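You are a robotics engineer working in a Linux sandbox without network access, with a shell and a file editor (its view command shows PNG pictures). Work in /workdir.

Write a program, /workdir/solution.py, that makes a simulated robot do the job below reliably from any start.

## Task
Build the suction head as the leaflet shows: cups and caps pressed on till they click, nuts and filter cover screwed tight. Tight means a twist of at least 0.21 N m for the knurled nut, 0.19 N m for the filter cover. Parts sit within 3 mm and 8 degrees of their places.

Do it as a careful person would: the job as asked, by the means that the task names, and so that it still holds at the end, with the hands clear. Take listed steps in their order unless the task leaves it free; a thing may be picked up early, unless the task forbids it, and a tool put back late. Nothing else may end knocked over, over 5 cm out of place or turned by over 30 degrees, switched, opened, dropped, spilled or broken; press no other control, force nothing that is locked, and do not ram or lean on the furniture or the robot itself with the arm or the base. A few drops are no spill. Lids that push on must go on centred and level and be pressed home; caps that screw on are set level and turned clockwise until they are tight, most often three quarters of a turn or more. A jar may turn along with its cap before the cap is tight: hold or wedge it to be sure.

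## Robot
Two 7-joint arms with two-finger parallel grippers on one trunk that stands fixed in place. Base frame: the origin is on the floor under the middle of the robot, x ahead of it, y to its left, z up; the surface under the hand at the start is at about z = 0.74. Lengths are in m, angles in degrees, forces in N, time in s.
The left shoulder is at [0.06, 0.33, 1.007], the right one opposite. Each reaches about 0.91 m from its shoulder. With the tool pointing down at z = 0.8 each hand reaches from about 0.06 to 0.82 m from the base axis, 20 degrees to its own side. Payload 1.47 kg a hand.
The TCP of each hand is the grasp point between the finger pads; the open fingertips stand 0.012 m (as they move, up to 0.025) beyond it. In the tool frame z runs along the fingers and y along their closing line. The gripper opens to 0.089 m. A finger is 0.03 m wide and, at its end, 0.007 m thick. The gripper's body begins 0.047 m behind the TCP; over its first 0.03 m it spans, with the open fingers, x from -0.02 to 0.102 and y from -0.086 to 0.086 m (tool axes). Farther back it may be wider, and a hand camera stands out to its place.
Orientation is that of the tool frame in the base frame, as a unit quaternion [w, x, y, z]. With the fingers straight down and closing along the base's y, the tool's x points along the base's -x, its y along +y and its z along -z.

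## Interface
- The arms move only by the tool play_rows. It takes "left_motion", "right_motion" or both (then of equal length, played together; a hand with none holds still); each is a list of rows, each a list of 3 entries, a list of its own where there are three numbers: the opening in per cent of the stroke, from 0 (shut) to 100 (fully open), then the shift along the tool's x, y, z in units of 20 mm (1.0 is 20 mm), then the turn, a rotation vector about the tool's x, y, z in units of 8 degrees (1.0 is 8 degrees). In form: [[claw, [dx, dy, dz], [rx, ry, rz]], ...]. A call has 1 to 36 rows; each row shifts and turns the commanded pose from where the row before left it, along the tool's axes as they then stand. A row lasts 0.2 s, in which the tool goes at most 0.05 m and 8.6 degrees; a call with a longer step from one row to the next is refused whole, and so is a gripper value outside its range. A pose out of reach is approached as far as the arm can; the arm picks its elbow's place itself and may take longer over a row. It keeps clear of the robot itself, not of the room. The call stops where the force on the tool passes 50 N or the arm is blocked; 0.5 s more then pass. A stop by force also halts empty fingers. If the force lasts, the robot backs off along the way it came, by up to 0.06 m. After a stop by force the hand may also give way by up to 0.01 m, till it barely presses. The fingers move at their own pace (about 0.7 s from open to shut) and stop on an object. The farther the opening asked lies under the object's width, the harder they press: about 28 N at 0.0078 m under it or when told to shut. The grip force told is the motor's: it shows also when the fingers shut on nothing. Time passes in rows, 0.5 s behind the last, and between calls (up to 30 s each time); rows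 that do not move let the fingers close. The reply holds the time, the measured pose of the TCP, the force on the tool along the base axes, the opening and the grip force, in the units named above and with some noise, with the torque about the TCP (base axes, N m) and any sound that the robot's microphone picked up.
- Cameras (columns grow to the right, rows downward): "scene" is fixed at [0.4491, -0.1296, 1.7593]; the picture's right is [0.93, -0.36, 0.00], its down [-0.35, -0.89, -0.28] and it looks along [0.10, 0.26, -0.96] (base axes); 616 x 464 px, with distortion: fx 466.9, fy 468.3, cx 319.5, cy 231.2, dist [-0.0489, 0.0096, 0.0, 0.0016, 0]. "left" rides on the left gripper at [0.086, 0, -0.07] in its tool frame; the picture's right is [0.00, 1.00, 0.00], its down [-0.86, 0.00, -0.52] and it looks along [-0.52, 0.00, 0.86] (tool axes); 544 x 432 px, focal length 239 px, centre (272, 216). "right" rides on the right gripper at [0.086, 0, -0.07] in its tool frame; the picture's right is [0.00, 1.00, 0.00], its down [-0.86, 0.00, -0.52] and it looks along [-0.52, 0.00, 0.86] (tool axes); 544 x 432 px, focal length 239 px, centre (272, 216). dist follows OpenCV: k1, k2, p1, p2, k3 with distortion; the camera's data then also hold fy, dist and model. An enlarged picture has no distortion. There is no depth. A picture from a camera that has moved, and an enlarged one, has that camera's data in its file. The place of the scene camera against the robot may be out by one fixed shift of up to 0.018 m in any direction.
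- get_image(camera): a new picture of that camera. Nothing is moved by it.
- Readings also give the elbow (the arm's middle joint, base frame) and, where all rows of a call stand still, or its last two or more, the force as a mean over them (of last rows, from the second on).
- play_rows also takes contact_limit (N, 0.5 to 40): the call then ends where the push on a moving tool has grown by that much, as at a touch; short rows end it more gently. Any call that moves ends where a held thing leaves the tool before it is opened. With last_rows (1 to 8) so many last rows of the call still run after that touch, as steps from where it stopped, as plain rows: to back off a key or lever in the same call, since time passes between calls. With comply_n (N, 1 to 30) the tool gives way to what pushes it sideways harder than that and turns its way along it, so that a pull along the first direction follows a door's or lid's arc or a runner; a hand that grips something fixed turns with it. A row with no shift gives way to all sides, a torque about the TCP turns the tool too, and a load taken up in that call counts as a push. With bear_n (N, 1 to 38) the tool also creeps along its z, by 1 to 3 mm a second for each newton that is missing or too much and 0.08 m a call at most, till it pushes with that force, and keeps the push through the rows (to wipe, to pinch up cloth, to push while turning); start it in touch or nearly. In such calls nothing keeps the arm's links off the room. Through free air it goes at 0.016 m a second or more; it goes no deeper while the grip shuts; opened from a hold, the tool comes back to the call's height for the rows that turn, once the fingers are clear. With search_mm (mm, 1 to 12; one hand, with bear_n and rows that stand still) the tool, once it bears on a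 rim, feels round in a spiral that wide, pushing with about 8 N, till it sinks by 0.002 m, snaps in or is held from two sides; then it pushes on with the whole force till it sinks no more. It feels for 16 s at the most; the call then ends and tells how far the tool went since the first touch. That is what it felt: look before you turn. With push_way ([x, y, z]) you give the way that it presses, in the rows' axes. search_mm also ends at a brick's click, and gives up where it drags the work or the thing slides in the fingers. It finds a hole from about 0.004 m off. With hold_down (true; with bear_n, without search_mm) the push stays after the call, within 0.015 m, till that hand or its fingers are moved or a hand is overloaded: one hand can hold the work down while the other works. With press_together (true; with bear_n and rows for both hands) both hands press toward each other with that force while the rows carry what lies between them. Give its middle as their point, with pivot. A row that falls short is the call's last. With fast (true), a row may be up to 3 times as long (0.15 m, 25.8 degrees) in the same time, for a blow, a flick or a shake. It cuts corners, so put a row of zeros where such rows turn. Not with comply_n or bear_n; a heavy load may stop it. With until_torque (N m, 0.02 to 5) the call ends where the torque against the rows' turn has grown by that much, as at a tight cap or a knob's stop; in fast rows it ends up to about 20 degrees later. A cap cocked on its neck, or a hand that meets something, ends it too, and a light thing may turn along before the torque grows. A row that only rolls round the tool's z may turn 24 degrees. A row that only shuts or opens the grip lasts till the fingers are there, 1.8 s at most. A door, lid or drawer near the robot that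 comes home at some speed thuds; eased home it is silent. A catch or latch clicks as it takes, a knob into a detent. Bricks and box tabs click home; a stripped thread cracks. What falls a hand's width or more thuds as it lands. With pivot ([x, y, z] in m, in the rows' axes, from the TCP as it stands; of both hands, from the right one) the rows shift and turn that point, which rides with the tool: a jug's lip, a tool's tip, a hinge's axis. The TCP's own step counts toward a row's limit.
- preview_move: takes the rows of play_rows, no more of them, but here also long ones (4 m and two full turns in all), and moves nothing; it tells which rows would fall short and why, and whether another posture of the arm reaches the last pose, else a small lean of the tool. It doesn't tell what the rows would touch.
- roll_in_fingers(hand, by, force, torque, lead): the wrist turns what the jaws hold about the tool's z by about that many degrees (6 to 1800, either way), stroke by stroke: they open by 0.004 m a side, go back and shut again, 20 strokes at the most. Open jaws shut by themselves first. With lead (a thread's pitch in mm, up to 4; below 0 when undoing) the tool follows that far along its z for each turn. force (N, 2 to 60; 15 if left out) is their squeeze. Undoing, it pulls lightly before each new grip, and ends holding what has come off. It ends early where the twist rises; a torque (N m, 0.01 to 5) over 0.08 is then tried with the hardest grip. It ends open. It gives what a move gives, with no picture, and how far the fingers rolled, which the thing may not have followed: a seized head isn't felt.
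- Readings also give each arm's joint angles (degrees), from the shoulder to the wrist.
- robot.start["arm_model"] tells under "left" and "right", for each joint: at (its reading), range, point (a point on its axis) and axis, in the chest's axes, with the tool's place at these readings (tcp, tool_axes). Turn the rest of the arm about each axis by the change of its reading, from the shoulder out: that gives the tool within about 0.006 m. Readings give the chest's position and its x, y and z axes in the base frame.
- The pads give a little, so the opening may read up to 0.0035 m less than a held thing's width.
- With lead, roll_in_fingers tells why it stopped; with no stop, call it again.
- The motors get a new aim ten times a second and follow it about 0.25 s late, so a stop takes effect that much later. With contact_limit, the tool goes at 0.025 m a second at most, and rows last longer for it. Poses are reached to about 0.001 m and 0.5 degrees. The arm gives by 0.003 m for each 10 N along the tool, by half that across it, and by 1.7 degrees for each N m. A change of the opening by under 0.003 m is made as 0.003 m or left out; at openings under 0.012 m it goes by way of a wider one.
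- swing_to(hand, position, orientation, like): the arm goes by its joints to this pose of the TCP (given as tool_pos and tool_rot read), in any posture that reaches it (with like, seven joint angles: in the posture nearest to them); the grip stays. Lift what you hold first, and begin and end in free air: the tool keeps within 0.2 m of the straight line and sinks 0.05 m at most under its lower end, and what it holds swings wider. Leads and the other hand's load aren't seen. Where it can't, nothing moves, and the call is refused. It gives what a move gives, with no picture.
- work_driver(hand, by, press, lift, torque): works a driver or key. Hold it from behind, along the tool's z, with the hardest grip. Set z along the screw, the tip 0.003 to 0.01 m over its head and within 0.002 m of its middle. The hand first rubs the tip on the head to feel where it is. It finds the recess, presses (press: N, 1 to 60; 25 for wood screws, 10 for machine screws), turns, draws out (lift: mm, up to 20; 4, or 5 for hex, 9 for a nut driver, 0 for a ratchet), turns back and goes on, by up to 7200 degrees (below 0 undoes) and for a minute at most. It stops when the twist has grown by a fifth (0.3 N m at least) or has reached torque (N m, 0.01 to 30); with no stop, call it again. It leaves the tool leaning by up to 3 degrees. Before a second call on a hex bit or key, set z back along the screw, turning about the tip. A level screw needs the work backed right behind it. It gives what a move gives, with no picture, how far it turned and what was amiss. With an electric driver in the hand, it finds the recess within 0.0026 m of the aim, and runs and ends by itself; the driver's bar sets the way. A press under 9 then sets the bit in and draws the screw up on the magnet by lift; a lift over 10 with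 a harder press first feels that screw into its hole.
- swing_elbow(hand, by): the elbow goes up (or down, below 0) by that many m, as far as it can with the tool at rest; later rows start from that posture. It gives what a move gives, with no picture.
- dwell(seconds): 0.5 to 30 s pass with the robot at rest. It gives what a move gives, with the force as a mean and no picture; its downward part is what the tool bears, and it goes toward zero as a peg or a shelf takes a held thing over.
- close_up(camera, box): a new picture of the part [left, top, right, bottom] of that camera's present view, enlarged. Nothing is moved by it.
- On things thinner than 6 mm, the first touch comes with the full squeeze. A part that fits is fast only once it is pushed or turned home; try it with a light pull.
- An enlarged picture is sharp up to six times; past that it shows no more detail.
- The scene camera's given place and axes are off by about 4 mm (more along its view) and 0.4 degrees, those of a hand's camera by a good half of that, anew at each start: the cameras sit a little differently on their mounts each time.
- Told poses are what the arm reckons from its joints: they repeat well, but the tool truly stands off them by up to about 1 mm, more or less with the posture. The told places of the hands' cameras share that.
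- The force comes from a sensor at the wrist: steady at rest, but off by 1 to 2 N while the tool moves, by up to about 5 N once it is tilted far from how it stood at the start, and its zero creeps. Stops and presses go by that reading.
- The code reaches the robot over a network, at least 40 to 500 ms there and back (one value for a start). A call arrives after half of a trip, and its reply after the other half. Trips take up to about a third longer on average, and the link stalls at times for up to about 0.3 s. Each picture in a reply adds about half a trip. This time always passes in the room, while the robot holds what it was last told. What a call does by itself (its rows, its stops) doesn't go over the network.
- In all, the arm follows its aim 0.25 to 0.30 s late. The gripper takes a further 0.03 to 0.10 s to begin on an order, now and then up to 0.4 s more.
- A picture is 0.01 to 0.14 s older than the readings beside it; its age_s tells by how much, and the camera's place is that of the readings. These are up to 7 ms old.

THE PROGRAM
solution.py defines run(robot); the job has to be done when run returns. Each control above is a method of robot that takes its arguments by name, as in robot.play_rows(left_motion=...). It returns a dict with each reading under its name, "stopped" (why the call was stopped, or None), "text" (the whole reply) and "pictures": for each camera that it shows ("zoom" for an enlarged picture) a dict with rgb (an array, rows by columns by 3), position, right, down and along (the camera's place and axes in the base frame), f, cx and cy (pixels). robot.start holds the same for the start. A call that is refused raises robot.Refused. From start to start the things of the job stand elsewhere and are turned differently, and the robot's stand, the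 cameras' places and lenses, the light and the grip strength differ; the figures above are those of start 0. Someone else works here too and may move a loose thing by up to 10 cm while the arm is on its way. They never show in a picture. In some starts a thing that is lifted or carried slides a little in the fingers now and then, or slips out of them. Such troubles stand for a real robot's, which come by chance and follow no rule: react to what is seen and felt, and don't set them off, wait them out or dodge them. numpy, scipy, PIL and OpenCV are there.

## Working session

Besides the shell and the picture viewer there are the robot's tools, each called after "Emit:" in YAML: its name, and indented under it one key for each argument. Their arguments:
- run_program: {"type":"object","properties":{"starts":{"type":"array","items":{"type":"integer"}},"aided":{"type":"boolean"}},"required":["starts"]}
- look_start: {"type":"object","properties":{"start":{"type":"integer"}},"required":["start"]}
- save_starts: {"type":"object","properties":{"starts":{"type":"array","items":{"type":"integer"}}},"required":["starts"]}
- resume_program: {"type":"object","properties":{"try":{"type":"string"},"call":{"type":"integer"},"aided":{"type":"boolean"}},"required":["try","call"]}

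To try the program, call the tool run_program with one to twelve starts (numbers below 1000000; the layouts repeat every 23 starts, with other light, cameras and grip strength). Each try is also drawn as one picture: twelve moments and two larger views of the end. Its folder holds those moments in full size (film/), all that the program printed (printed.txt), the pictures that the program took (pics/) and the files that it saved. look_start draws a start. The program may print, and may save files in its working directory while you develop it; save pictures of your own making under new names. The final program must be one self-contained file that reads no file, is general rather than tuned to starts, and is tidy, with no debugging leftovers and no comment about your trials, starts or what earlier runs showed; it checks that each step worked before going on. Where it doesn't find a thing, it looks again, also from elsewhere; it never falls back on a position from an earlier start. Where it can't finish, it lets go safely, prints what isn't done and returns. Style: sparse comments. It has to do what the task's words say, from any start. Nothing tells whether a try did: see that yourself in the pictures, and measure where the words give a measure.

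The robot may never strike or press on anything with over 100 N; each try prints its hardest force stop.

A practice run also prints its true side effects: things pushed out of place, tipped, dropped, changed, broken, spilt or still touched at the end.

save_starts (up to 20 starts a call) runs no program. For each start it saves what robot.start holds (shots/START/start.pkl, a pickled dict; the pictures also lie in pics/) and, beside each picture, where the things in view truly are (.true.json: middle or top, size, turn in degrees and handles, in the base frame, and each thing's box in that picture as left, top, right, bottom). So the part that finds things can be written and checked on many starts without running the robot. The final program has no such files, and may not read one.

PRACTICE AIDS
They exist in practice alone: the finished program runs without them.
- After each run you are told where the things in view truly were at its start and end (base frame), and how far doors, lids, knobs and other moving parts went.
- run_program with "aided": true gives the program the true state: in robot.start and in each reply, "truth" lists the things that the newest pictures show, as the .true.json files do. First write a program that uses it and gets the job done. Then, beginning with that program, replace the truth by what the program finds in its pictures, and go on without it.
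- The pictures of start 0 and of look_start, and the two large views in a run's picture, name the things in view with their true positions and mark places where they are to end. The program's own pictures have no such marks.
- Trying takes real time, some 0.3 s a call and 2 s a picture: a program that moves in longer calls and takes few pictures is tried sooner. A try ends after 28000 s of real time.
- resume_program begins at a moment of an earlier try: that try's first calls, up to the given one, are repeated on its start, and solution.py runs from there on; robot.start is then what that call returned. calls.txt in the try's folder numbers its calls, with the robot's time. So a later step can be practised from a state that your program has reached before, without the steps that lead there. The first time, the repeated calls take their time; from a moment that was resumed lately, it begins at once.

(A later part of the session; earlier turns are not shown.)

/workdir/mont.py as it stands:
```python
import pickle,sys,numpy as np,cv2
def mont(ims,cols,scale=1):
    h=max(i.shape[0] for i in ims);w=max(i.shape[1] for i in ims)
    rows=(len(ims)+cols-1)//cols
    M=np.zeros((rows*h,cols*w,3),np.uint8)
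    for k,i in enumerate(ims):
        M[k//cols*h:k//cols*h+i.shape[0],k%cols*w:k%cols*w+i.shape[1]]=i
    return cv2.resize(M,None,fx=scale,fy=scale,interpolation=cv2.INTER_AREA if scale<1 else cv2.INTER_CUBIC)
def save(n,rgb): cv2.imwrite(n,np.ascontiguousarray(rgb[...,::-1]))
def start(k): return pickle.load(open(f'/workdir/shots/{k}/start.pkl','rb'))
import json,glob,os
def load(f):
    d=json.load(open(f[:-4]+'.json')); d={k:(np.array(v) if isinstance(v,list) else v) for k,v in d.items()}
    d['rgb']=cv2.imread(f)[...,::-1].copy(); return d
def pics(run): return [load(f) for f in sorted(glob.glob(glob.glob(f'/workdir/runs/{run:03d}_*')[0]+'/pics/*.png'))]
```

View /workdir/view/one.png

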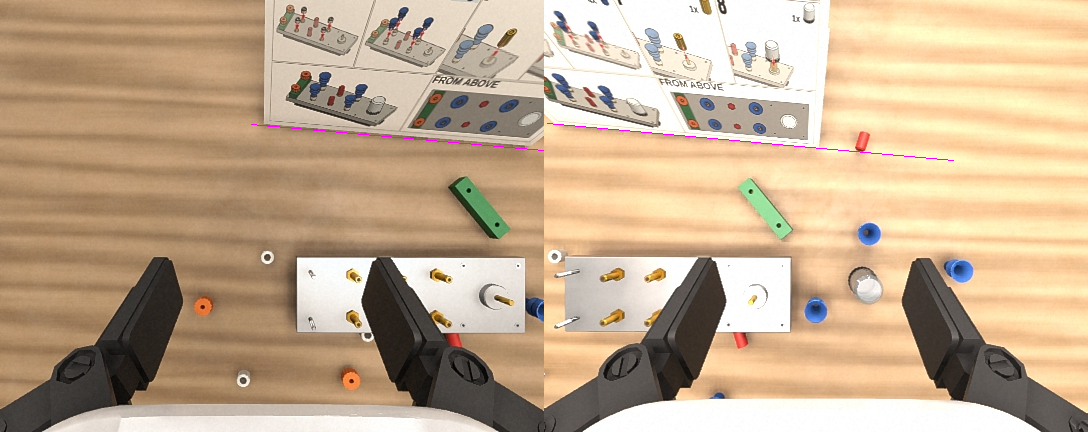

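```bash
cd /workdir && grep -n "def find_leaflet" -A60 src/b_vision.py && grep -n "leaflet\|paper" src/*.py | head -60
```

```text
264:def find_leaflet(views, plate):
265-    """The longest straight edge of paper behind the plate."""
266-    xs, ys = np.arange(plate.xy[0] + 0.12, 1.15, 0.002), np.arange(-0.6, 0.6, 0.005)
267-    points = grid(ys, xs, (TABLE,))[:, [1, 0, 2]].reshape(len(ys), len(xs), 3)
268-    edge = []
269-    for view in views:
270-        bright = view.logs[..., 2] > view.camera.wood[2] - 0.5
271-        paper = view.sample(view.coloured((90, 180), (0.08, 0.45)) & bright & ~view.fingers(), points)
272-        paper = ndimage.binary_opening(paper, np.ones((3, 3)))
273-        edge += [points[i, row.argmax()] for i, row in enumerate(paper) if row.any() and not row[0]]
274-    edge = np.array(edge).reshape(-1, 3)
275-    best = edge[:0]
276-    for slope in np.arange(-0.4, 0.4, 0.01):
277-        offset = edge[:, 0] - slope * edge[:, 1]
278-        near = np.abs(offset[:, None] - offset) < 0.004
279-        if len(edge) and near.sum(1).max() > len(best):
280-            best = edge[near[near.sum(1).argmax()]]
281-    if len(best) < 30:
282-        return None
283-    line = np.polyfit(best[:, 1], best[:, 0], 1)
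284-    ends = np.percentile(best[:, 1], (1, 99)) + (-0.012, 0.012)
285-    return Leaflet(np.c_[np.polyval(line, ends) - 0.002, ends, [TABLE] * 2])
286-
287-
288-def relief(view, region):
289-    """What stands out by its edges from a smooth surface."""
290-    slope = ndimage.gaussian_gradient_magnitude(view.logs[..., 2], 0.7 * view.pixel) * view.pixel
291-    edges = ndimage.binary_closing((slope > 0.04) & region, iterations=2)
292-    return ndimage.binary_erosion(ndimage.binary_fill_holes(edges), iterations=2)
293-
294-
295-def rim_match(view, edges, hidden, ring, shifts):
296-    """How well the edges follow a ring's rims and sides, for each shift of it; 1 at best."""
297-    axis, out = ring.frame[:, 2], revolve([(1, 0)], 20) @ ring.frame.T
298-    centres = ring.centre + shifts[:, None]
299-    eye = view.position - centres
300-    end = np.sign(eye @ axis)[..., None] * axis * RING.height / 2
301-    side, line = np.cross(eye, axis), np.outer(np.linspace(-0.004, 0.004, 4), axis)
302-    side *= RING_RIM / (norm(side)[..., None] + 1e-9)
303-    points = centres + np.hstack([end + RING_RIM * out, end + RING_BORE * out, RING_RIM * out - end, line + side, line - side])
304-    along = np.vstack([np.cross(axis, out)] * 3 + [axis] * 8)
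305-    way = (view.project(points + 0.0005 * along) - view.project(points)) @ (1, 1j)
306-    length, shows = np.abs(way), ~view.sample(hidden, points, True)
307-    length[:, 40:60] *= eye[:, 0] @ out.T > 0
308-    fit = -(view.sample(edges, points) * np.exp(-2j * np.angle(way))).real
309-    got, due = (np.add.reduceat(length * each, [0, 20, 40, 60], 1)[:, :4 if ring.lying else 2]
310-                for each in (fit * shows, np.where(shows, 1, 0.3)))
311-    return 0.6 * (got / due).mean(1) + 0.4 * (got / due).min(1)
312-
313-
314-def find_rings(view, plate, fitted):
315-    """Rings that have fallen onto the plate, which is as pale as they are."""
316-    def ring(xy, yaw):
317-        return resting(RING, xy, yaw or 0, 0 if yaw is None else 90, PLATE_TOP)
318-
319-    hidden = view.fingers() | view.cover([part.points() for part in fitted] + plate.pins() + [plate.boss()], 0.002)
320-    spots = plate.at(grid(*map(np.arange, PLATE_LOW - 0.002, PLATE_HIGH + 0.002, (0.001, 0.001))), PLATE_TOP + 0.01)
321-    rays = spots - view.position
322-    scales = rays @ view.axes[:, 2] / view.f
323-    usable = ~view.sample(hidden, spots, True) & (-rays[:, 2] > 0.55 * norm(rays)) & (scales < 0.0009)
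324-    if not usable.any():
src/b_vision.py:264:def find_leaflet(views, plate):
src/b_vision.py:265:    """The longest straight edge of paper behind the plate."""
src/b_vision.py:271:        paper = view.sample(view.coloured((90, 180), (0.08, 0.45)) & bright & ~view.fingers(), points)
src/b_vision.py:272:        paper = ndimage.binary_opening(paper, np.ones((3, 3)))
src/b_vision.py:273:        edge += [points[i, row.argmax()] for i, row in enumerate(paper) if row.any() and not row[0]]
src/b_vision.py:348:def find_patches(view, plate, leaflet, fitted, stray):
src/b_vision.py:354:    paper = view.cover([leaflet.sheet()] if leaflet else [], slack)
src/b_vision.py:368:            barred = barred | block | paper
src/d_plan.py:50:        self.plate = self.leaflet = None
src/d_plan.py:67:        on_paper = self.leaflet and self.leaflet.distance(point[None])[0] < 0.004
src/d_plan.py:68:        return 0.15 < point[0] < 1.0 and abs(point[1]) < 0.7 and not on_paper
src/d_plan.py:79:        for kind, outline, over in find_patches(view, self.plate, self.leaflet, self.fitted + found, self.stray):
src/d_plan.py:119:        """From a set of points to the plate, the leaflet and each post near by."""
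src/d_plan.py:125:        to_leaflet = self.leaflet.distance(points).min() - 0.003 if self.leaflet else 1.0
src/d_plan.py:126:        return np.r_[to_posts, to_plate, to_leaflet]
src/e_job.py:137:        self.bench.leaflet = find_leaflet(views, self.bench.plate)
src/e_job.py:142:        self.bench.leaflet = find_leaflet(views, self.bench.plate)
src/z_dev.py:52:    pickle.dump(dict(rec=_rec, cams={a.side: (a.camera.mount, a.camera.wood, a.plate and (a.plate.xy, a.plate.yaw)) for a in j.arms}, leaflet=j.bench.leaflet and j.bench.leaflet.ends), open('rec.pkl', 'wb'))
```

```bash
cd /workdir && cat t_fin.py && cat mk.sh && ls tries 2>/dev/null | tail -20; ls
```

```text
# replays the pictures of a try of the final file (no log): tool poses come from the told camera
from mont import *
exec(open('/workdir/core.py').read())
np.set_printoptions(precision=4,suppress=True,linewidth=170)
def views(run,st):
    d=f'/workdir/runs/{run:03d}_start{st}'; cams={'left':Camera(),'right':Camera()}; out={}
    for f in sorted(glob.glob(d+'/pics/*.png'),key=lambda f:int(f.split('/')[-1].split('_')[0])):
        n,h=f.split('/')[-1][:-4].split('_'); n=int(n)
        if n==0: continue
        out[n]=(f,h)
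    def get(n,side=None):
        f,h=out[n]; pic=load(f); h=side or h
        A=np.array([pic['right'],pic['down'],pic['along']]).T; R=A@CAMERA_AXES.T; p=np.array(pic['position'])-R@CAMERA
        v=View(pic,cams[h],(p,R),STROKE)
        if cams[h].wood is None: cams[h].wood=v.table_colour()
        return v
    return out,get
if __name__=='__main__':
    out,get=views(26,165); V=[get(n) for n in (5,9,14,18)]
    B=Bench(); B.plate=find_plate(V); B.leaflet=find_leaflet(V,B.plate); print(B.plate,B.leaflet.ends,[v.camera.wood for v in V[::2]])
    P=np.array([0.833,-0.274,0.748]); print('dist',B.leaflet.distance(P[None])); ims=[]
    for n,(f,h) in out.items():
        if h=='zoom' or n>330: continue
        v=get(n); uv=v.project(P)
        if not(5<uv[0]<539 and 5<uv[1]<427): continue
        res=[(o.area,identify(o,CAP,TABLE)) for k,o,ov in find_patches(v,B.plate,B.leaflet,[],None) if k is CAP and norm(o.middle-uv)<15]
        u,w=uv.astype(int); print(n,h,uv.round(),'sc %.2f'%(v.scale(P)*1e3),'tint',v.tint[0][w,u].round(),v.tint[1][w,u].round(2),[(a,p and (p.centre,round(p.doubt*1e3,1))) for a,p in res])
    im=V[3].picture['rgb'].copy(); cv2.polylines(im,[np.rint(V[3].project(B.leaflet.ends)).astype(np.int32)],False,(255,0,255)); im2=V[1].picture['rgb'].copy(); cv2.polylines(im2,[np.rint(V[1].project(B.leaflet.ends)).astype(np.int32)],False,(255,0,255)); save('view/one.png',np.hstack([im2,im]))
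cd /workdir; cat src/a_head.py src/b_vision.py src/c_arm.py src/d_plan.py src/e_job.py > core.py
if [ "$1" = final ]; then grep -vE '^\s*(note|L)\(' core.py > solution.py; else cat core.py src/z_dev.py $1 > solution.py; fi; python -c "import ast;ast.parse(open('solution.py').read())"
ba0.py
bias.py
cal4.pkl
cal8.pkl
col.py
core.py
covfit.py
dbg.py
drops.py
e1.py
e2.py
e3.py
e4.py
e5.py
e6.py
ed.py
geo0.py
h_drop.py
h_drop2.py
held.py
lg.sh
lg2.sh
lib0.py
m0.txt
m1.txt
mk.sh
mock.py
mont.py
only_survey.py
ov.py
pick.py
pics
plates.pkl
plates.py
prof.py
r_new.txt
r_old.txt
recal.py
rep.py
runs
shots
show_held.py
sol_013.py
sol_026.py
solution.py
src
src_012
src_013
src_019
src_021
src_022
src_023
src_024
src_025
src_026
start0
t1.py
t2.py
t3.py
t4.py
t5.py
t6.py
t7.py
t8.py
t_all.py
t_cap.py
t_cap2.py
t_cap3.py
t_cov.py
t_dbg.py
t_drift.py
t_edge.py
t_fin.py
t_nut.py
t_one.py
t_pl.py
t_reg.py
t_rel.py
t_rel2.py
t_rim.py
t_rim2.py
t_rim3.py
t_ring.py
t_ring2.py
t_share.py
t_slide.py
t_slide2.py
t_stray.py
t_vis.py
truth.py
view
```

```bash
cd /workdir && sed -n 1,263p src/b_vision.py
```

```text
# ---------------------------------------------------------------- seeing

WAYS = np.array([(np.cos(a), np.sin(a)) for a in np.arange(32) * np.pi / 16])


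def finger_boxes(gap):
    tip = FINGERTIP - 0.013 * (max(gap - 0.025, 0) / 0.064) ** 2
    y = gap / 2
    for s in (-1, 1):
        yield grid((-0.015, 0.015), (s * y, s * (y + 0.007)), (tip - 0.014, tip))
        yield grid((-0.015, 0.015), (s * y, s * (y + 0.0135)), (tip - 0.04, tip - 0.014))
        yield np.vstack([grid((-0.02, 0.02), (s * y, s * (y + 0.022)), (tip - 0.034,)),
                         grid((-0.02, 0.02), (0, s * (y + 0.05)), (-0.05,))])


class Camera:
    """A hand camera: the error of its mount and the colour that the table has in it."""

    def __init__(self):
        self.mount = np.zeros(6)
        self.slack = 0.006
        self.wood = None


class View:
    def __init__(self, picture, camera, tool, gap):
        self.picture, self.camera, self.tool, self.gap = picture, camera, tool, gap
        self.f = float(picture['f'])
        self.middle = np.array([picture['cx'], picture['cy']]) - 0.5
        self.shape = picture['rgb'].shape[:2]
        self.pixel = max(1.0, self.f / 400)
        self.remount(camera.mount)

    def remount(self, mount):
        """Places the camera by the tool's pose, so that what is seen and where the hand goes agree."""
        p, R = self.tool
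        self.position = p + R @ (CAMERA + mount[3:])
        self.axes = R @ CAMERA_AXES @ Rotation.from_rotvec(mount[:3]).as_matrix()

    def project(self, points):
        d = (points - self.position) @ self.axes
        return self.middle + self.f * d[..., :2] / np.maximum(d[..., 2:], 0.01)

    def hit(self, uv, z):
        d = ((uv - self.middle) / self.f) @ self.axes[:, :2].T + self.axes[:, 2]
        return self.position + d * (z - self.position[2]) / np.minimum(d[..., 2:], -0.01)

    def scale(self, point):
        """Metres per pixel at that point."""
        return max((point - self.position) @ self.axes[:, 2], 0.01) / self.f

    def sample(self, image, points, outside=0):
        u, v = np.moveaxis(np.rint(self.project(points)).astype(int), -1, 0)
        h, w = self.shape
        inside = (u >= 0) & (u < w) & (v >= 0) & (v < h)
        return np.where(inside, image[v.clip(0, h - 1), u.clip(0, w - 1)], outside)

    def cover(self, solids, grow=0.0):
        """Mask of the convex hulls of these point sets, each widened by `grow` metres."""
        mask = np.zeros(self.shape, np.uint8)
        for points in solids:
            hull = cv2.convexHull(np.rint(self.project(points).clip(-9000, 9000)).astype(np.int32))
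            cv2.fillConvexPoly(mask, hull, 1)
            width = int(2 * grow / self.scale(points.mean(0)))
            if width:
                cv2.polylines(mask, [hull], True, 1, min(width, 250))
        return mask > 0

    @cached_property
    def logs(self):
        smooth = cv2.GaussianBlur(self.picture['rgb'].astype(np.float32), (0, 0), 0.6 * self.pixel)
        r, g, b = np.moveaxis(np.log(smooth + 5), -1, 0)
        return np.dstack([r - g, b - g, g])

    def table_colour(self):
        return np.median(self.logs[~self.fingers()], axis=0)

    @cached_property
    def tint(self):
        d = self.logs - self.camera.wood
        return np.degrees(np.arctan2(d[..., 1], d[..., 0])), np.hypot(d[..., 0], d[..., 1])

    def coloured(self, hue, strength):
        h, s = self.tint
        return ((h - hue[0]) % 360 < hue[1] - hue[0]) & (s > strength[0]) & (s < strength[1])

    def fingers(self):
        p, R = self.tool
        return self.cover([p + box @ R.T for box in finger_boxes(self.gap)], self.camera.slack)

    def blobs(self, mask, least):
        """Pixel coordinates of each patch of at least that area, largest first."""
        size = int(2 * self.pixel)
        mask = cv2.morphologyEx(mask.astype(np.uint8), cv2.MORPH_OPEN, np.ones((size | 1,) * 2, np.uint8)) \
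            if self.pixel > 1 else mask.astype(np.uint8)
        n, labels, stats, _ = cv2.connectedComponentsWithStats(mask)
        order = sorted((i for i in range(1, n) if stats[i, 4] >= least), key=lambda i: -stats[i, 4])
        return [np.argwhere(labels == i)[:, ::-1].astype(float) for i in order]


class Outline:
    """How far a patch reaches in each direction, and where that is its own edge, not a hidden one."""

    def __init__(self, view, pixels, hidden):
        self.view, self.hidden = view, hidden
        hull = cv2.convexHull(pixels.astype(np.float32))[:, 0]
        reach = hull @ WAYS.T
        self.reach = reach.max(0) + 0.5
        self.middle, self.area = pixels.mean(0), len(pixels)
        hidden = cv2.dilate(np.pad(hidden, 1, constant_values=True).astype(np.uint8),
                            np.ones((int(4 * view.pixel) | 1,) * 2, np.uint8))
        u, v = hull[reach.argmax(0)].astype(int).T
        self.free = hidden[v + 1, u + 1] == 0

    def misfit(self, part, swell=0.0):
        def reach(points):
            return (self.view.project(points) @ WAYS.T).max(0) + swell

        points = part.points(part.kind.body)
        inner = outer = reach(points)
        if part.kind is COVER and part.lying:       # the rim of its clear bowl hardly shows
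            points = part.points(np.vstack([BAND, 0.82 * BOWL]))
        if part.kind.pale:
            inner = reach(points[points[:, 2] > part.centre[2] - 0.001])
        inner = np.where(self.free, inner, -np.inf)
        slack = np.minimum(outer - self.reach, 8) * self.free
        return np.clip(self.reach, inner, outer) - self.reach + 0.05 * slack

    def fit(self, make, start):
        """The best part from make(parameters); its doubt is the misfit that is left, in metres."""
        blur = self.view.pixel

        def residuals(x):
            return np.append(self.misfit(make(x[:-1]), x[-1]), 1.5 * x[-1])

        x = least_squares(residuals, np.append(start, 0.0), loss='soft_l1', f_scale=blur, x_scale='jac',
                          max_nfev=25, ftol=1e-3).x
        part = make(x[:-1])
        part.doubt = np.sqrt((residuals(x) ** 2).sum() / max(self.free.sum(), 1)) * self.view.scale(part.centre)
        return part


def is_belied(outline, part):
    """Whether the inside of the outline speaks against this pose of the part."""
    view = outline.view
    slant = part.frame[:, 2] @ (view.position - part.centre) / norm(view.position - part.centre)
    end = np.sign(slant) * part.kind.height / 2

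    def on_end(*radii):
        return part.points(revolve([(radius, end) for radius in radii], 16))

    if part.kind is CAP and abs(slant) > 0.35:      # only its mouth has a dark bore
        red = view.logs[..., 0] + view.logs[..., 2]
        bore, rim = np.percentile(view.sample(red, on_end(0.0015, 0.0032)), 20), np.median(view.sample(red, on_end(0.0062)))
        return (bore < rim - 0.31) == (slant > 0)
    if part.kind is NUT:                            # its brass collar shows, unless the knurl hides it
        knurl, collar = view.cover([part.points(KNURL)]), view.cover([part.points(COLLAR)])
        wrong = view.coloured(**BRASS) ^ (collar if slant < 0 else collar & ~knurl)
        return wrong[knurl | collar].mean() > 0.14
    if part.kind is COVER:                          # its band is black
        band = view.cover([part.points(BAND)]) & ~view.cover([part.points(BOWL)]) & ~view.fingers()
        return band.sum() > 100 and np.percentile(view.logs[band, 2], 20) > view.camera.wood[2] - 0.45
    if part.kind is RING and not part.lying:        # its top is evenly lit
        points = on_end(0.0078)
        light = view.sample(view.logs[..., 2], points)[~view.sample(outline.hidden, points, True)]
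        return len(light) > 4 and np.ptp(np.percentile(light, (15, 90))) > 0.65
    return False


def identify(outline, kind, floor):
    """The resting pose of this kind of part that explains the outline, or None."""
    view = outline.view
    middle = view.hit(outline.middle, floor + kind.height / 2)
    scale = view.scale(middle)
    span = (outline.reach[:16] + outline.reach[16:]) * scale
    size = norm(np.ptp(kind.outer, axis=0))
    if outline.free.sum() < 11 or not 0.3 * size < span.max() < 1.5 * size:
        return None

    def posed(tip, yaw=None):
        if yaw is None:
            return outline.fit(lambda x: resting(kind, x, 0, tip, floor), middle[:2])
        return outline.fit(lambda x: resting(kind, x[:2], x[2], tip, floor), [*middle[:2], yaw])

    long_way = bearing(view.hit(outline.middle + 5 * WAYS[span.argmax()], middle[2]) - middle)
    limit = 0.0005 + 0.6 * scale
    if kind is BAR:
        found = [posed(0, long_way), posed(90, long_way)]
    else:
        found = [posed(0)]
        if kind.sided:
            found.append(posed(180))
        if kind is CAP or found[0].doubt > 0.6 * limit or is_belied(outline, found[0]):
            turns = (0, 180) if kind is CAP else (0, 90, 180, 270) if kind.sided else (0, 45, 90, 135)
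            found += [posed(kind.lies_at, long_way + turn) for turn in turns]
    found = [part for part in found if part.doubt < limit and not is_belied(outline, part)]
    if not found:
        return None
    best = min(found, key=lambda p: p.doubt + (0 if p.ready or kind is CAP else 0.3 * limit))
    footprint = np.minimum(*(np.ptp(view.project(best.points()), axis=0),) * 2).prod()
    if outline.area < 0.12 * footprint:
        return None
    best.doubt += scale * (0.3 + 3 * (1 - outline.free.mean()))
    return best


def find_plate(views):
    """A first guess at the plate from its brass nipples and its longer end."""
    spots = []
    for view in views:
        for pixels in view.blobs(view.coloured((-120, -50), (0.3, 9)) & ~view.fingers(), 12):
            point = view.hit(pixels.mean(0), PLATE_TOP + 0.01)
            if len(pixels) * view.scale(point) ** 2 < 0.0008:
                spots.append(point[:2])
    spots = np.array(spots).reshape(-1, 2)
    marks = np.vstack([NIPPLES, PIN])
    ends = grid((-0.04, -0.02, 0.02, 0.04), (-0.172, -0.16, 0.16, 0.172))
    metal = [view.coloured(**PALE) & ~view.fingers() for view in views]
    best, most = None, 5.0
    for a, b in itertools.permutations(spots, 2):
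        if abs(norm(b - a) - 0.12) > 0.012:
            continue
        yaw = bearing(b - a) - 90
        for side in (0.03, -0.03):
            plate = Plate((a + b) / 2 + side * about('z', yaw)[:2, 0], yaw)
            off = norm(plate.at(marks, 0)[:, None, :2] - spots).min(1)
            shows = np.any([v.sample(m, plate.at(ends, PLATE_TOP)) for v, m in zip(views, metal)], axis=0)
            score = np.clip(1.2 - off / 0.015, 0, 1).sum() - 3 * np.mean(shows * np.sign(ends[:, 1]))
            if score > most:
                best, most = plate, score
    return best


def find_bores(view, plate):
    """(nipple number, pixel) of each dark bore that shows inside its brass rim."""
    brass = view.coloured((-120, -45), (0.22, 9))
    tips = plate.at(NIPPLES, NIPPLE_TIP)
    found = []
    for pixels in view.blobs(ndimage.binary_fill_holes(brass) & ~brass, 12):
        point = view.hit(pixels.mean(0), NIPPLE_TIP)
        across = 2 * np.sqrt(len(pixels) / np.pi) * view.scale(point)
        spread = np.linalg.eigvalsh(np.cov(pixels.T))
        compact = len(pixels) / (4 * np.pi * np.sqrt(spread.prod()) + 1e-9)
        i = norm(tips - point).argmin()
        if norm(tips[i] - point) < 0.016 and 0.003 < across < 0.006 and compact > 0.93 and spread[0] > 0.3 * spread[1]:
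            found.append((i, pixels.mean(0)))
    return found


def calibrate(sightings, plate):
    """Camera mount, plate and typical error in pixels from (view, bores) taken all round the plate."""
    def residuals(x):
        tips = Plate(x[6:8], x[8]).at(NIPPLES, NIPPLE_TIP)
        out = []
        for view, bores in sightings:
            view.remount(x[:6])
            out += [view.project(tips[i]) - uv for i, uv in bores]
        return np.concatenate(out + [x[:3] / 0.004 * 0.3, x[3:6] / 0.003 * 0.3])

    best = least_squares(residuals, [0] * 6 + [*plate.xy, plate.yaw], loss='soft_l1', f_scale=0.5, x_scale='jac')
    return best.x[:6], Plate(best.x[6:8], best.x[8]), np.median(np.abs(best.fun[:-6]))
```

```bash
cd /workdir && cat src/a_head.py && sed -n 324,420p src/b_vision.py
```

```text
"""Builds the suction head: stop bar, nuts, caps, spacer rings, cups, air filter, filter cover."""
import itertools
from contextlib import suppress
from dataclasses import dataclass, replace
from functools import cached_property, lru_cache

import cv2
import numpy as np
from scipy import ndimage
from scipy.optimize import least_squares
from scipy.spatial.transform import Rotation

TABLE = 0.74
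UP = np.array([0.0, 0.0, 1.0])
STROKE = 0.0888
FINGERTIP = 0.025
CAMERA = np.array([0.086, 0.0, -0.07])
CAMERA_AXES = np.array([[0, -0.8557, -0.5175], [1, 0, 0], [0, -0.5175, 0.8557]])

# The manifold plate, measured from the middle of its six nipples; heights are in the base frame.
NIPPLES = np.array([(x, y) for y in (0, 0.06, -0.06) for x in (0.03, -0.03)])
STUDS = np.array([(0.034, 0.12), (-0.034, 0.12)])
PIN = np.array([0.0, -0.14])
PLATE_LOW, PLATE_HIGH = np.array([-0.054, -0.1875]), np.array([0.054, 0.139])
PLATE_TOP = 0.778
NIPPLE_TIP = 0.8055
PIN_TIP = 0.809


class Retry(Exception):
    """A step went wrong in a way that a fresh look and another go may mend."""


class GiveUp(Exception):
    """The job cannot be finished."""


def about(axis, degrees):
    return Rotation.from_euler(axis, degrees, degrees=True).as_matrix()


@lru_cache(maxsize=4096)
def facing(yaw, lean=0):
    """Tool pointing down, camera on the -x side at yaw 0; a positive lean raises the camera."""
    return about('z', yaw) @ np.diag([-1.0, 1, -1]) @ about('y', lean)


def bearing(v):
    return float(np.degrees(np.arctan2(v[1], v[0])))


def angle_between(a, b):
    return float(np.degrees(np.arccos(np.clip((np.trace(a.T @ b) - 1) / 2, -1, 1))))


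def norm(v):
    return np.linalg.norm(v, axis=-1)


def grid(*axes):
    return np.array(list(itertools.product(*axes)), float)


def revolve(profile, n=32):
    a = np.arange(n) * 2 * np.pi / n
    return np.vstack([np.c_[r * np.cos(a), r * np.sin(a), np.full(n, z)] for r, z in profile])


@dataclass(eq=False)
class Kind:
    name: str
    count: int
    width: float
    height: float
    hue: tuple              # range of the colour's direction from that of the table, degrees
    strength: tuple         # range of its distance from that of the table
    hold_at: float          # height of the fingertips over the part's underside
    outer: np.ndarray
    body: np.ndarray = None     # what has the colour, if not all of it
    pale: bool = False      # its shaded half may blend into the table
    sided: bool = False
    screws: bool = False
    gives: float = 0.004    # how far the full grip may close under its width
    lies_at: float = 90.0   # tilt of its axis when it is on its side


PALE = dict(hue=(95, 175), strength=(0.13, 0.55))
BRASS = dict(hue=(-180, -60), strength=(0.22, 9))
RING_RIM, RING_BORE = 0.0093, 0.0058
COLLAR = revolve([(0.008, -0.0085), (0.008, -0.0025)])
KNURL = revolve([(0.014, -0.0025), (0.014, 0.0085)])
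BAND = revolve([(0.023, -0.0265), (0.023, -0.0125)])
BOWL = revolve([(0.0209, -0.0125), (0.0209, 0.0227), (0.017, 0.0265)])
BAR = Kind('stop bar', 1, 0.024, 0.016, (165, 240), (0.3, 9), 0.002,
           grid((-0.053, 0.053), (-0.012, 0.012), (-0.008, 0.008)))
NUT = Kind('knurled nut', 2, 0.028, 0.017, (-66, -8), (0.24, 9), 0.004,
           np.vstack([COLLAR, KNURL]), KNURL, sided=True, screws=True)
CAP = Kind('blanking cap', 2, 0.017, 0.027, (-8, 45), (0.38, 9), 0.010,
           revolve([(0.0085, -0.0135), (0.0085, 0.0115), (0.0065, 0.0135)]), sided=True)
RING = Kind('spacer ring', 4, 0.020, 0.012, hold_at=0.002, pale=True, **PALE,
            outer=revolve([(0.01, -0.006), (0.01, 0.006)]))
CUP = Kind('suction cup', 4, 0.034, 0.034, (105, 165), (0.58, 9), 0.009,
           revolve([(0.009, -0.017), (0.0144, -0.0017), (0.017, 0.017)]), sided=True, gives=0.022, lies_at=80)
FILTER = Kind('air filter', 1, 0.023, 0.034, (-120, -66), (0.35, 9), 0.015,
              revolve([(0.0115, -0.017), (0.0115, 0.017)]))
COVER = Kind('filter cover', 1, 0.046, 0.053, hold_at=0.020, pale=True, sided=True, screws=True, gives=0.009, **PALE,
             outer=np.vstack([BAND, BOWL]), lies_at=93)
KINDS = (BAR, NUT, CAP, RING, CUP, FILTER, COVER)


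@dataclass(eq=False)
class Part:
    kind: Kind
    centre: np.ndarray
    frame: np.ndarray       # z along the part's axis, x along the bar
    doubt: float = 0.0
    propped: bool = False   # leaning on something

    def points(self, model=None):
        return self.centre + (self.kind.outer if model is None else model) @ self.frame.T

    def moved(self, p, R):
        return replace(self, centre=p + R @ self.centre, frame=R @ self.frame)

    def seen_from(self, p, R):
        return self.moved(-R.T @ p, R.T)

    @property
    def lying(self):
        return abs(self.frame[2, 2]) < 0.7

    @property
    def ready(self):
        return not self.lying and (self.frame[2, 2] > 0 or not self.kind.sided)

    @property
    def astray(self):
        return self.propped or self.bottom > TABLE + 0.01

    @property
    def bottom(self):
        return self.points()[:, 2].min()

    def posts(self):
        """Upright cylinders (x, y, radius, top) that cover the part."""
        top, r = self.points()[:, 2].max(), self.kind.width / 2
        if self.kind is BAR:
            line, r = np.outer(np.linspace(-0.046, 0.046, 9), self.frame[:, 0]), r + 0.0015
        elif self.lying:
            line = np.outer(np.array([-1, 0, 1]) * max(self.kind.height / 2 - r / 2, 0), self.frame[:, 2])
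            r += 0.001
        else:
            line = np.zeros((1, 3))
        return [(x, y, r, top) for x, y, _ in self.centre + line]


def resting(kind, xy, yaw, tip, floor):
    """A part on a level surface, tipped over by that many degrees."""
    frame = about('z', yaw) @ about('x' if kind is BAR else 'y', tip)
    return Part(kind, np.array([xy[0], xy[1], floor - (kind.outer @ frame[2]).min()]), frame)


@dataclass
class Plate:
    xy: np.ndarray
    yaw: float

    @cached_property
    def frame(self):
        return about('z', self.yaw)

    def at(self, local, z):
        xy = self.xy + np.asarray(local) @ self.frame[:2, :2].T
        return np.concatenate([xy, np.full(xy.shape[:-1] + (1,), z)], axis=-1)

    def beyond(self, points):
        """Level way from the plate's edge out to the points."""
        local = (points[..., :2] - self.xy) @ self.frame[:2, :2]
        return (local - local.clip(PLATE_LOW, PLATE_HIGH)) @ self.frame[:, :2].T

    def outside(self, points):
        return norm(self.beyond(points))

    def face(self, inset=0.0):
        return self.at(grid(*zip(PLATE_LOW + inset, PLATE_HIGH - inset)), PLATE_TOP)

    def block(self):
        return np.vstack([self.face(), self.face() - 0.015 * UP])

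    def boss(self):
        return self.at(PIN, 0) + revolve([(0.018, PLATE_TOP), (0.018, 0.787)])

    def foot(self):
        corners = grid((-0.018, 0.018), PLATE_LOW[1] + np.array([-0.004, 0.03]))
        return np.vstack([self.at(corners, TABLE), self.at(corners, 0.76)])

    def pins(self):
        shape = revolve([(0.0105, PLATE_TOP), (0.0105, 0.784), (0.005, PIN_TIP)], 8)
        return [self.at(xy, 0) + shape for xy in (*NIPPLES, *STUDS, PIN)]


@dataclass
class Leaflet:
    ends: np.ndarray        # of its lower edge, right to left

    @cached_property
    def axes(self):
        along = (self.ends[1] - self.ends[0]) / norm(self.ends[1] - self.ends[0])
        return along, np.cross(along, UP)

    def distance(self, points):
        along, back = self.axes
        d = points - self.ends[0]
        side = np.maximum(-d @ along, (points - self.ends[1]) @ along)
        front = d[:, 2] * np.sin(np.radians(25)) - d @ back * np.cos(np.radians(25))
        return np.hypot(np.maximum(side, 0), np.maximum(front, 0))

    def sheet(self):
        return np.vstack([self.ends, self.ends + 0.12 * self.axes[1] + 0.17 * UP,
                          self.ends + 0.2 * self.axes[1]])


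    if not usable.any():
        return []
    scale = scales[usable].min()
    blur = max(0.6 * view.pixel, 0.00028 / scale)
    step = 2.5 * blur * sum(unit * ndimage.gaussian_filter(view.logs[..., 2], blur, order)
                            for unit, order in ((1, (0, 1)), (1j, (1, 0))))
    edges = step ** 2 / (np.abs(step) ** 2 + 0.04 ** 2)
    busy = ndimage.uniform_filter(np.abs(edges) * ~hidden, int(0.02 / scale))
    spots = spots[usable & (view.sample(busy, spots) > 0.25)] * (1, 1, 0)
    yaws = [None, *range(0, 180, 15)]
    scores = np.array([rim_match(view, edges, hidden, ring((0, 0), yaw), spots) for yaw in yaws])
    found, fine = [], grid(*[np.linspace(-0.001, 0.001, 9)] * 2, (0,))
    while scores.max(initial=0) > 0.45:
        i, j = np.unravel_index(scores.argmax(), scores.shape)
        turns = yaws[i] + np.linspace(-7, 7, 5) if i else [None]
        match = np.array([rim_match(view, edges, hidden, ring(spots[j], yaw), fine) for yaw in turns])
        turn, shift = np.unravel_index(match.argmax(), match.shape)
        if match.max() > (0.53 if i else 0.62):
            found.append(ring(spots[j] + fine[shift], turns[turn]))
            found[-1].doubt = view.scale(found[-1].centre) / match.max()
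        scores[:, norm(spots - spots[j]) < 0.014] = 0
    return found


def find_patches(view, plate, leaflet, fitted, stray):
    """(kind, outline, whether it shows over the plate) of each patch that may be a loose part."""
    slack = view.camera.slack
    known = view.fingers() | view.cover([part.points() for part in fitted], slack + 0.001)
    block = view.cover([plate.block(), plate.foot()], slack)
    face = view.cover([plate.face(0.002)])
    paper = view.cover([leaflet.sheet()] if leaflet else [], slack)
    pins = view.cover(plate.pins(), slack)
    size, least = int(3 * view.pixel) | 1, 20 * view.pixel ** 2
    colours = {kind: ndimage.binary_opening(view.coloured(kind.hue, kind.strength), np.ones((size, size)))
               for kind in (BAR, NUT, CAP, CUP, FILTER)}
    for kind in KINDS:
        others = np.any([mask for k, mask in colours.items() if k is not kind], axis=0)
        barred = known | pins if kind in (NUT, FILTER) else known
        if kind not in colours:
            barred = known | pins | ndimage.binary_dilation(others, iterations=size)
            if kind is stray:
                bare = face & ~barred & ~view.cover([plate.boss()], slack)
                for pixels in view.blobs(relief(view, bare), 3 * least)[:8]:
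                    yield kind, Outline(view, pixels, ~bare), True
            barred = barred | block | paper
        for pixels in view.blobs(view.coloured(kind.hue, kind.strength) & ~barred, least)[:25]:
            u, v = pixels.astype(int).T
            over = face[v, u].mean() > 0.1
            yield kind, Outline(view, pixels, barred | others | pins | (block & ~over)), over


def fit_freely(outlines, kind, guess):
    """The pose of a part, however it leans, from its outlines in several views; or None."""
    def make(x):
        return Part(kind, x[:3], Rotation.from_rotvec(x[3:]).as_matrix(), propped=True)

    def residuals(x):
        return np.concatenate([outline.misfit(make(x)) for outline in outlines])

    turns = (Rotation.from_euler('xyz', (25, 15, 10), degrees=True) * Rotation.create_group('T')).as_rotvec()
    best = min((least_squares(residuals, [*guess, *turn], loss='soft_l1', x_scale=[0.01] * 3 + [1] * 3, max_nfev=40)
                for turn in turns), key=lambda fit: fit.cost)
    part = make(best.x)
    part.doubt = np.sqrt((best.fun ** 2).sum() / sum(outline.free.sum() for outline in outlines)) \
        * outlines[-1].view.scale(part.centre)
    return part if part.doubt < 0.0012 and TABLE - 0.004 < part.bottom < 0.83 else None


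def slide_in_fingers(view, load, lookalikes):
    """How far a held part shows off its place between the fingers, in metres."""
    p, R = view.tool
    hidden = view.fingers() | view.cover(lookalikes, 0.002) | ~view.cover([load.moved(p, R).points()], 0.012)
    patches = view.blobs(view.coloured(load.kind.hue, load.kind.strength) & ~hidden, 200)
    if not patches:
        return 0.0
    outline = Outline(view, patches[0], hidden)
    if load.kind is NUT:        # in the hand's shade only its side keeps its colour
        outline.free &= WAYS[:, 1] < -0.3
    squashed = R * (1, min(1, (view.gap + 0.002) / load.kind.width), 1)
    part = outline.fit(lambda x: load.moved(p + x[0] * R[:, 0], squashed), [0.0])
    return (part.seen_from(p, R).centre - load.centre)[0]


def share_seen(view, part):
    """The share of a part's near side that has the part's colour."""
    kind = part.kind
    if kind is BAR:
        points = part.points(grid((-0.047, -0.02, 0, 0.02, 0.047), (-0.008, 0, 0.008), (0.008,)))
    else:
        across = np.linspace(-1, 1, 5) * (0.002 if kind is RING else 0.25 * kind.width)
        heights = (-0.022, -0.019, -0.016) if kind is COVER else kind.height * np.array([0.1, 0.25, 0.4])
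        near = about('z', bearing(view.position - part.centre))
        points = part.centre + grid(((0.48 if kind is COVER else 0.36) * kind.width,), across, heights) @ near.T
    dark = view.logs[..., 2] < view.camera.wood[2] - 0.8
    return view.sample(dark if kind is COVER else view.coloured(kind.hue, kind.strength), points).mean()
```

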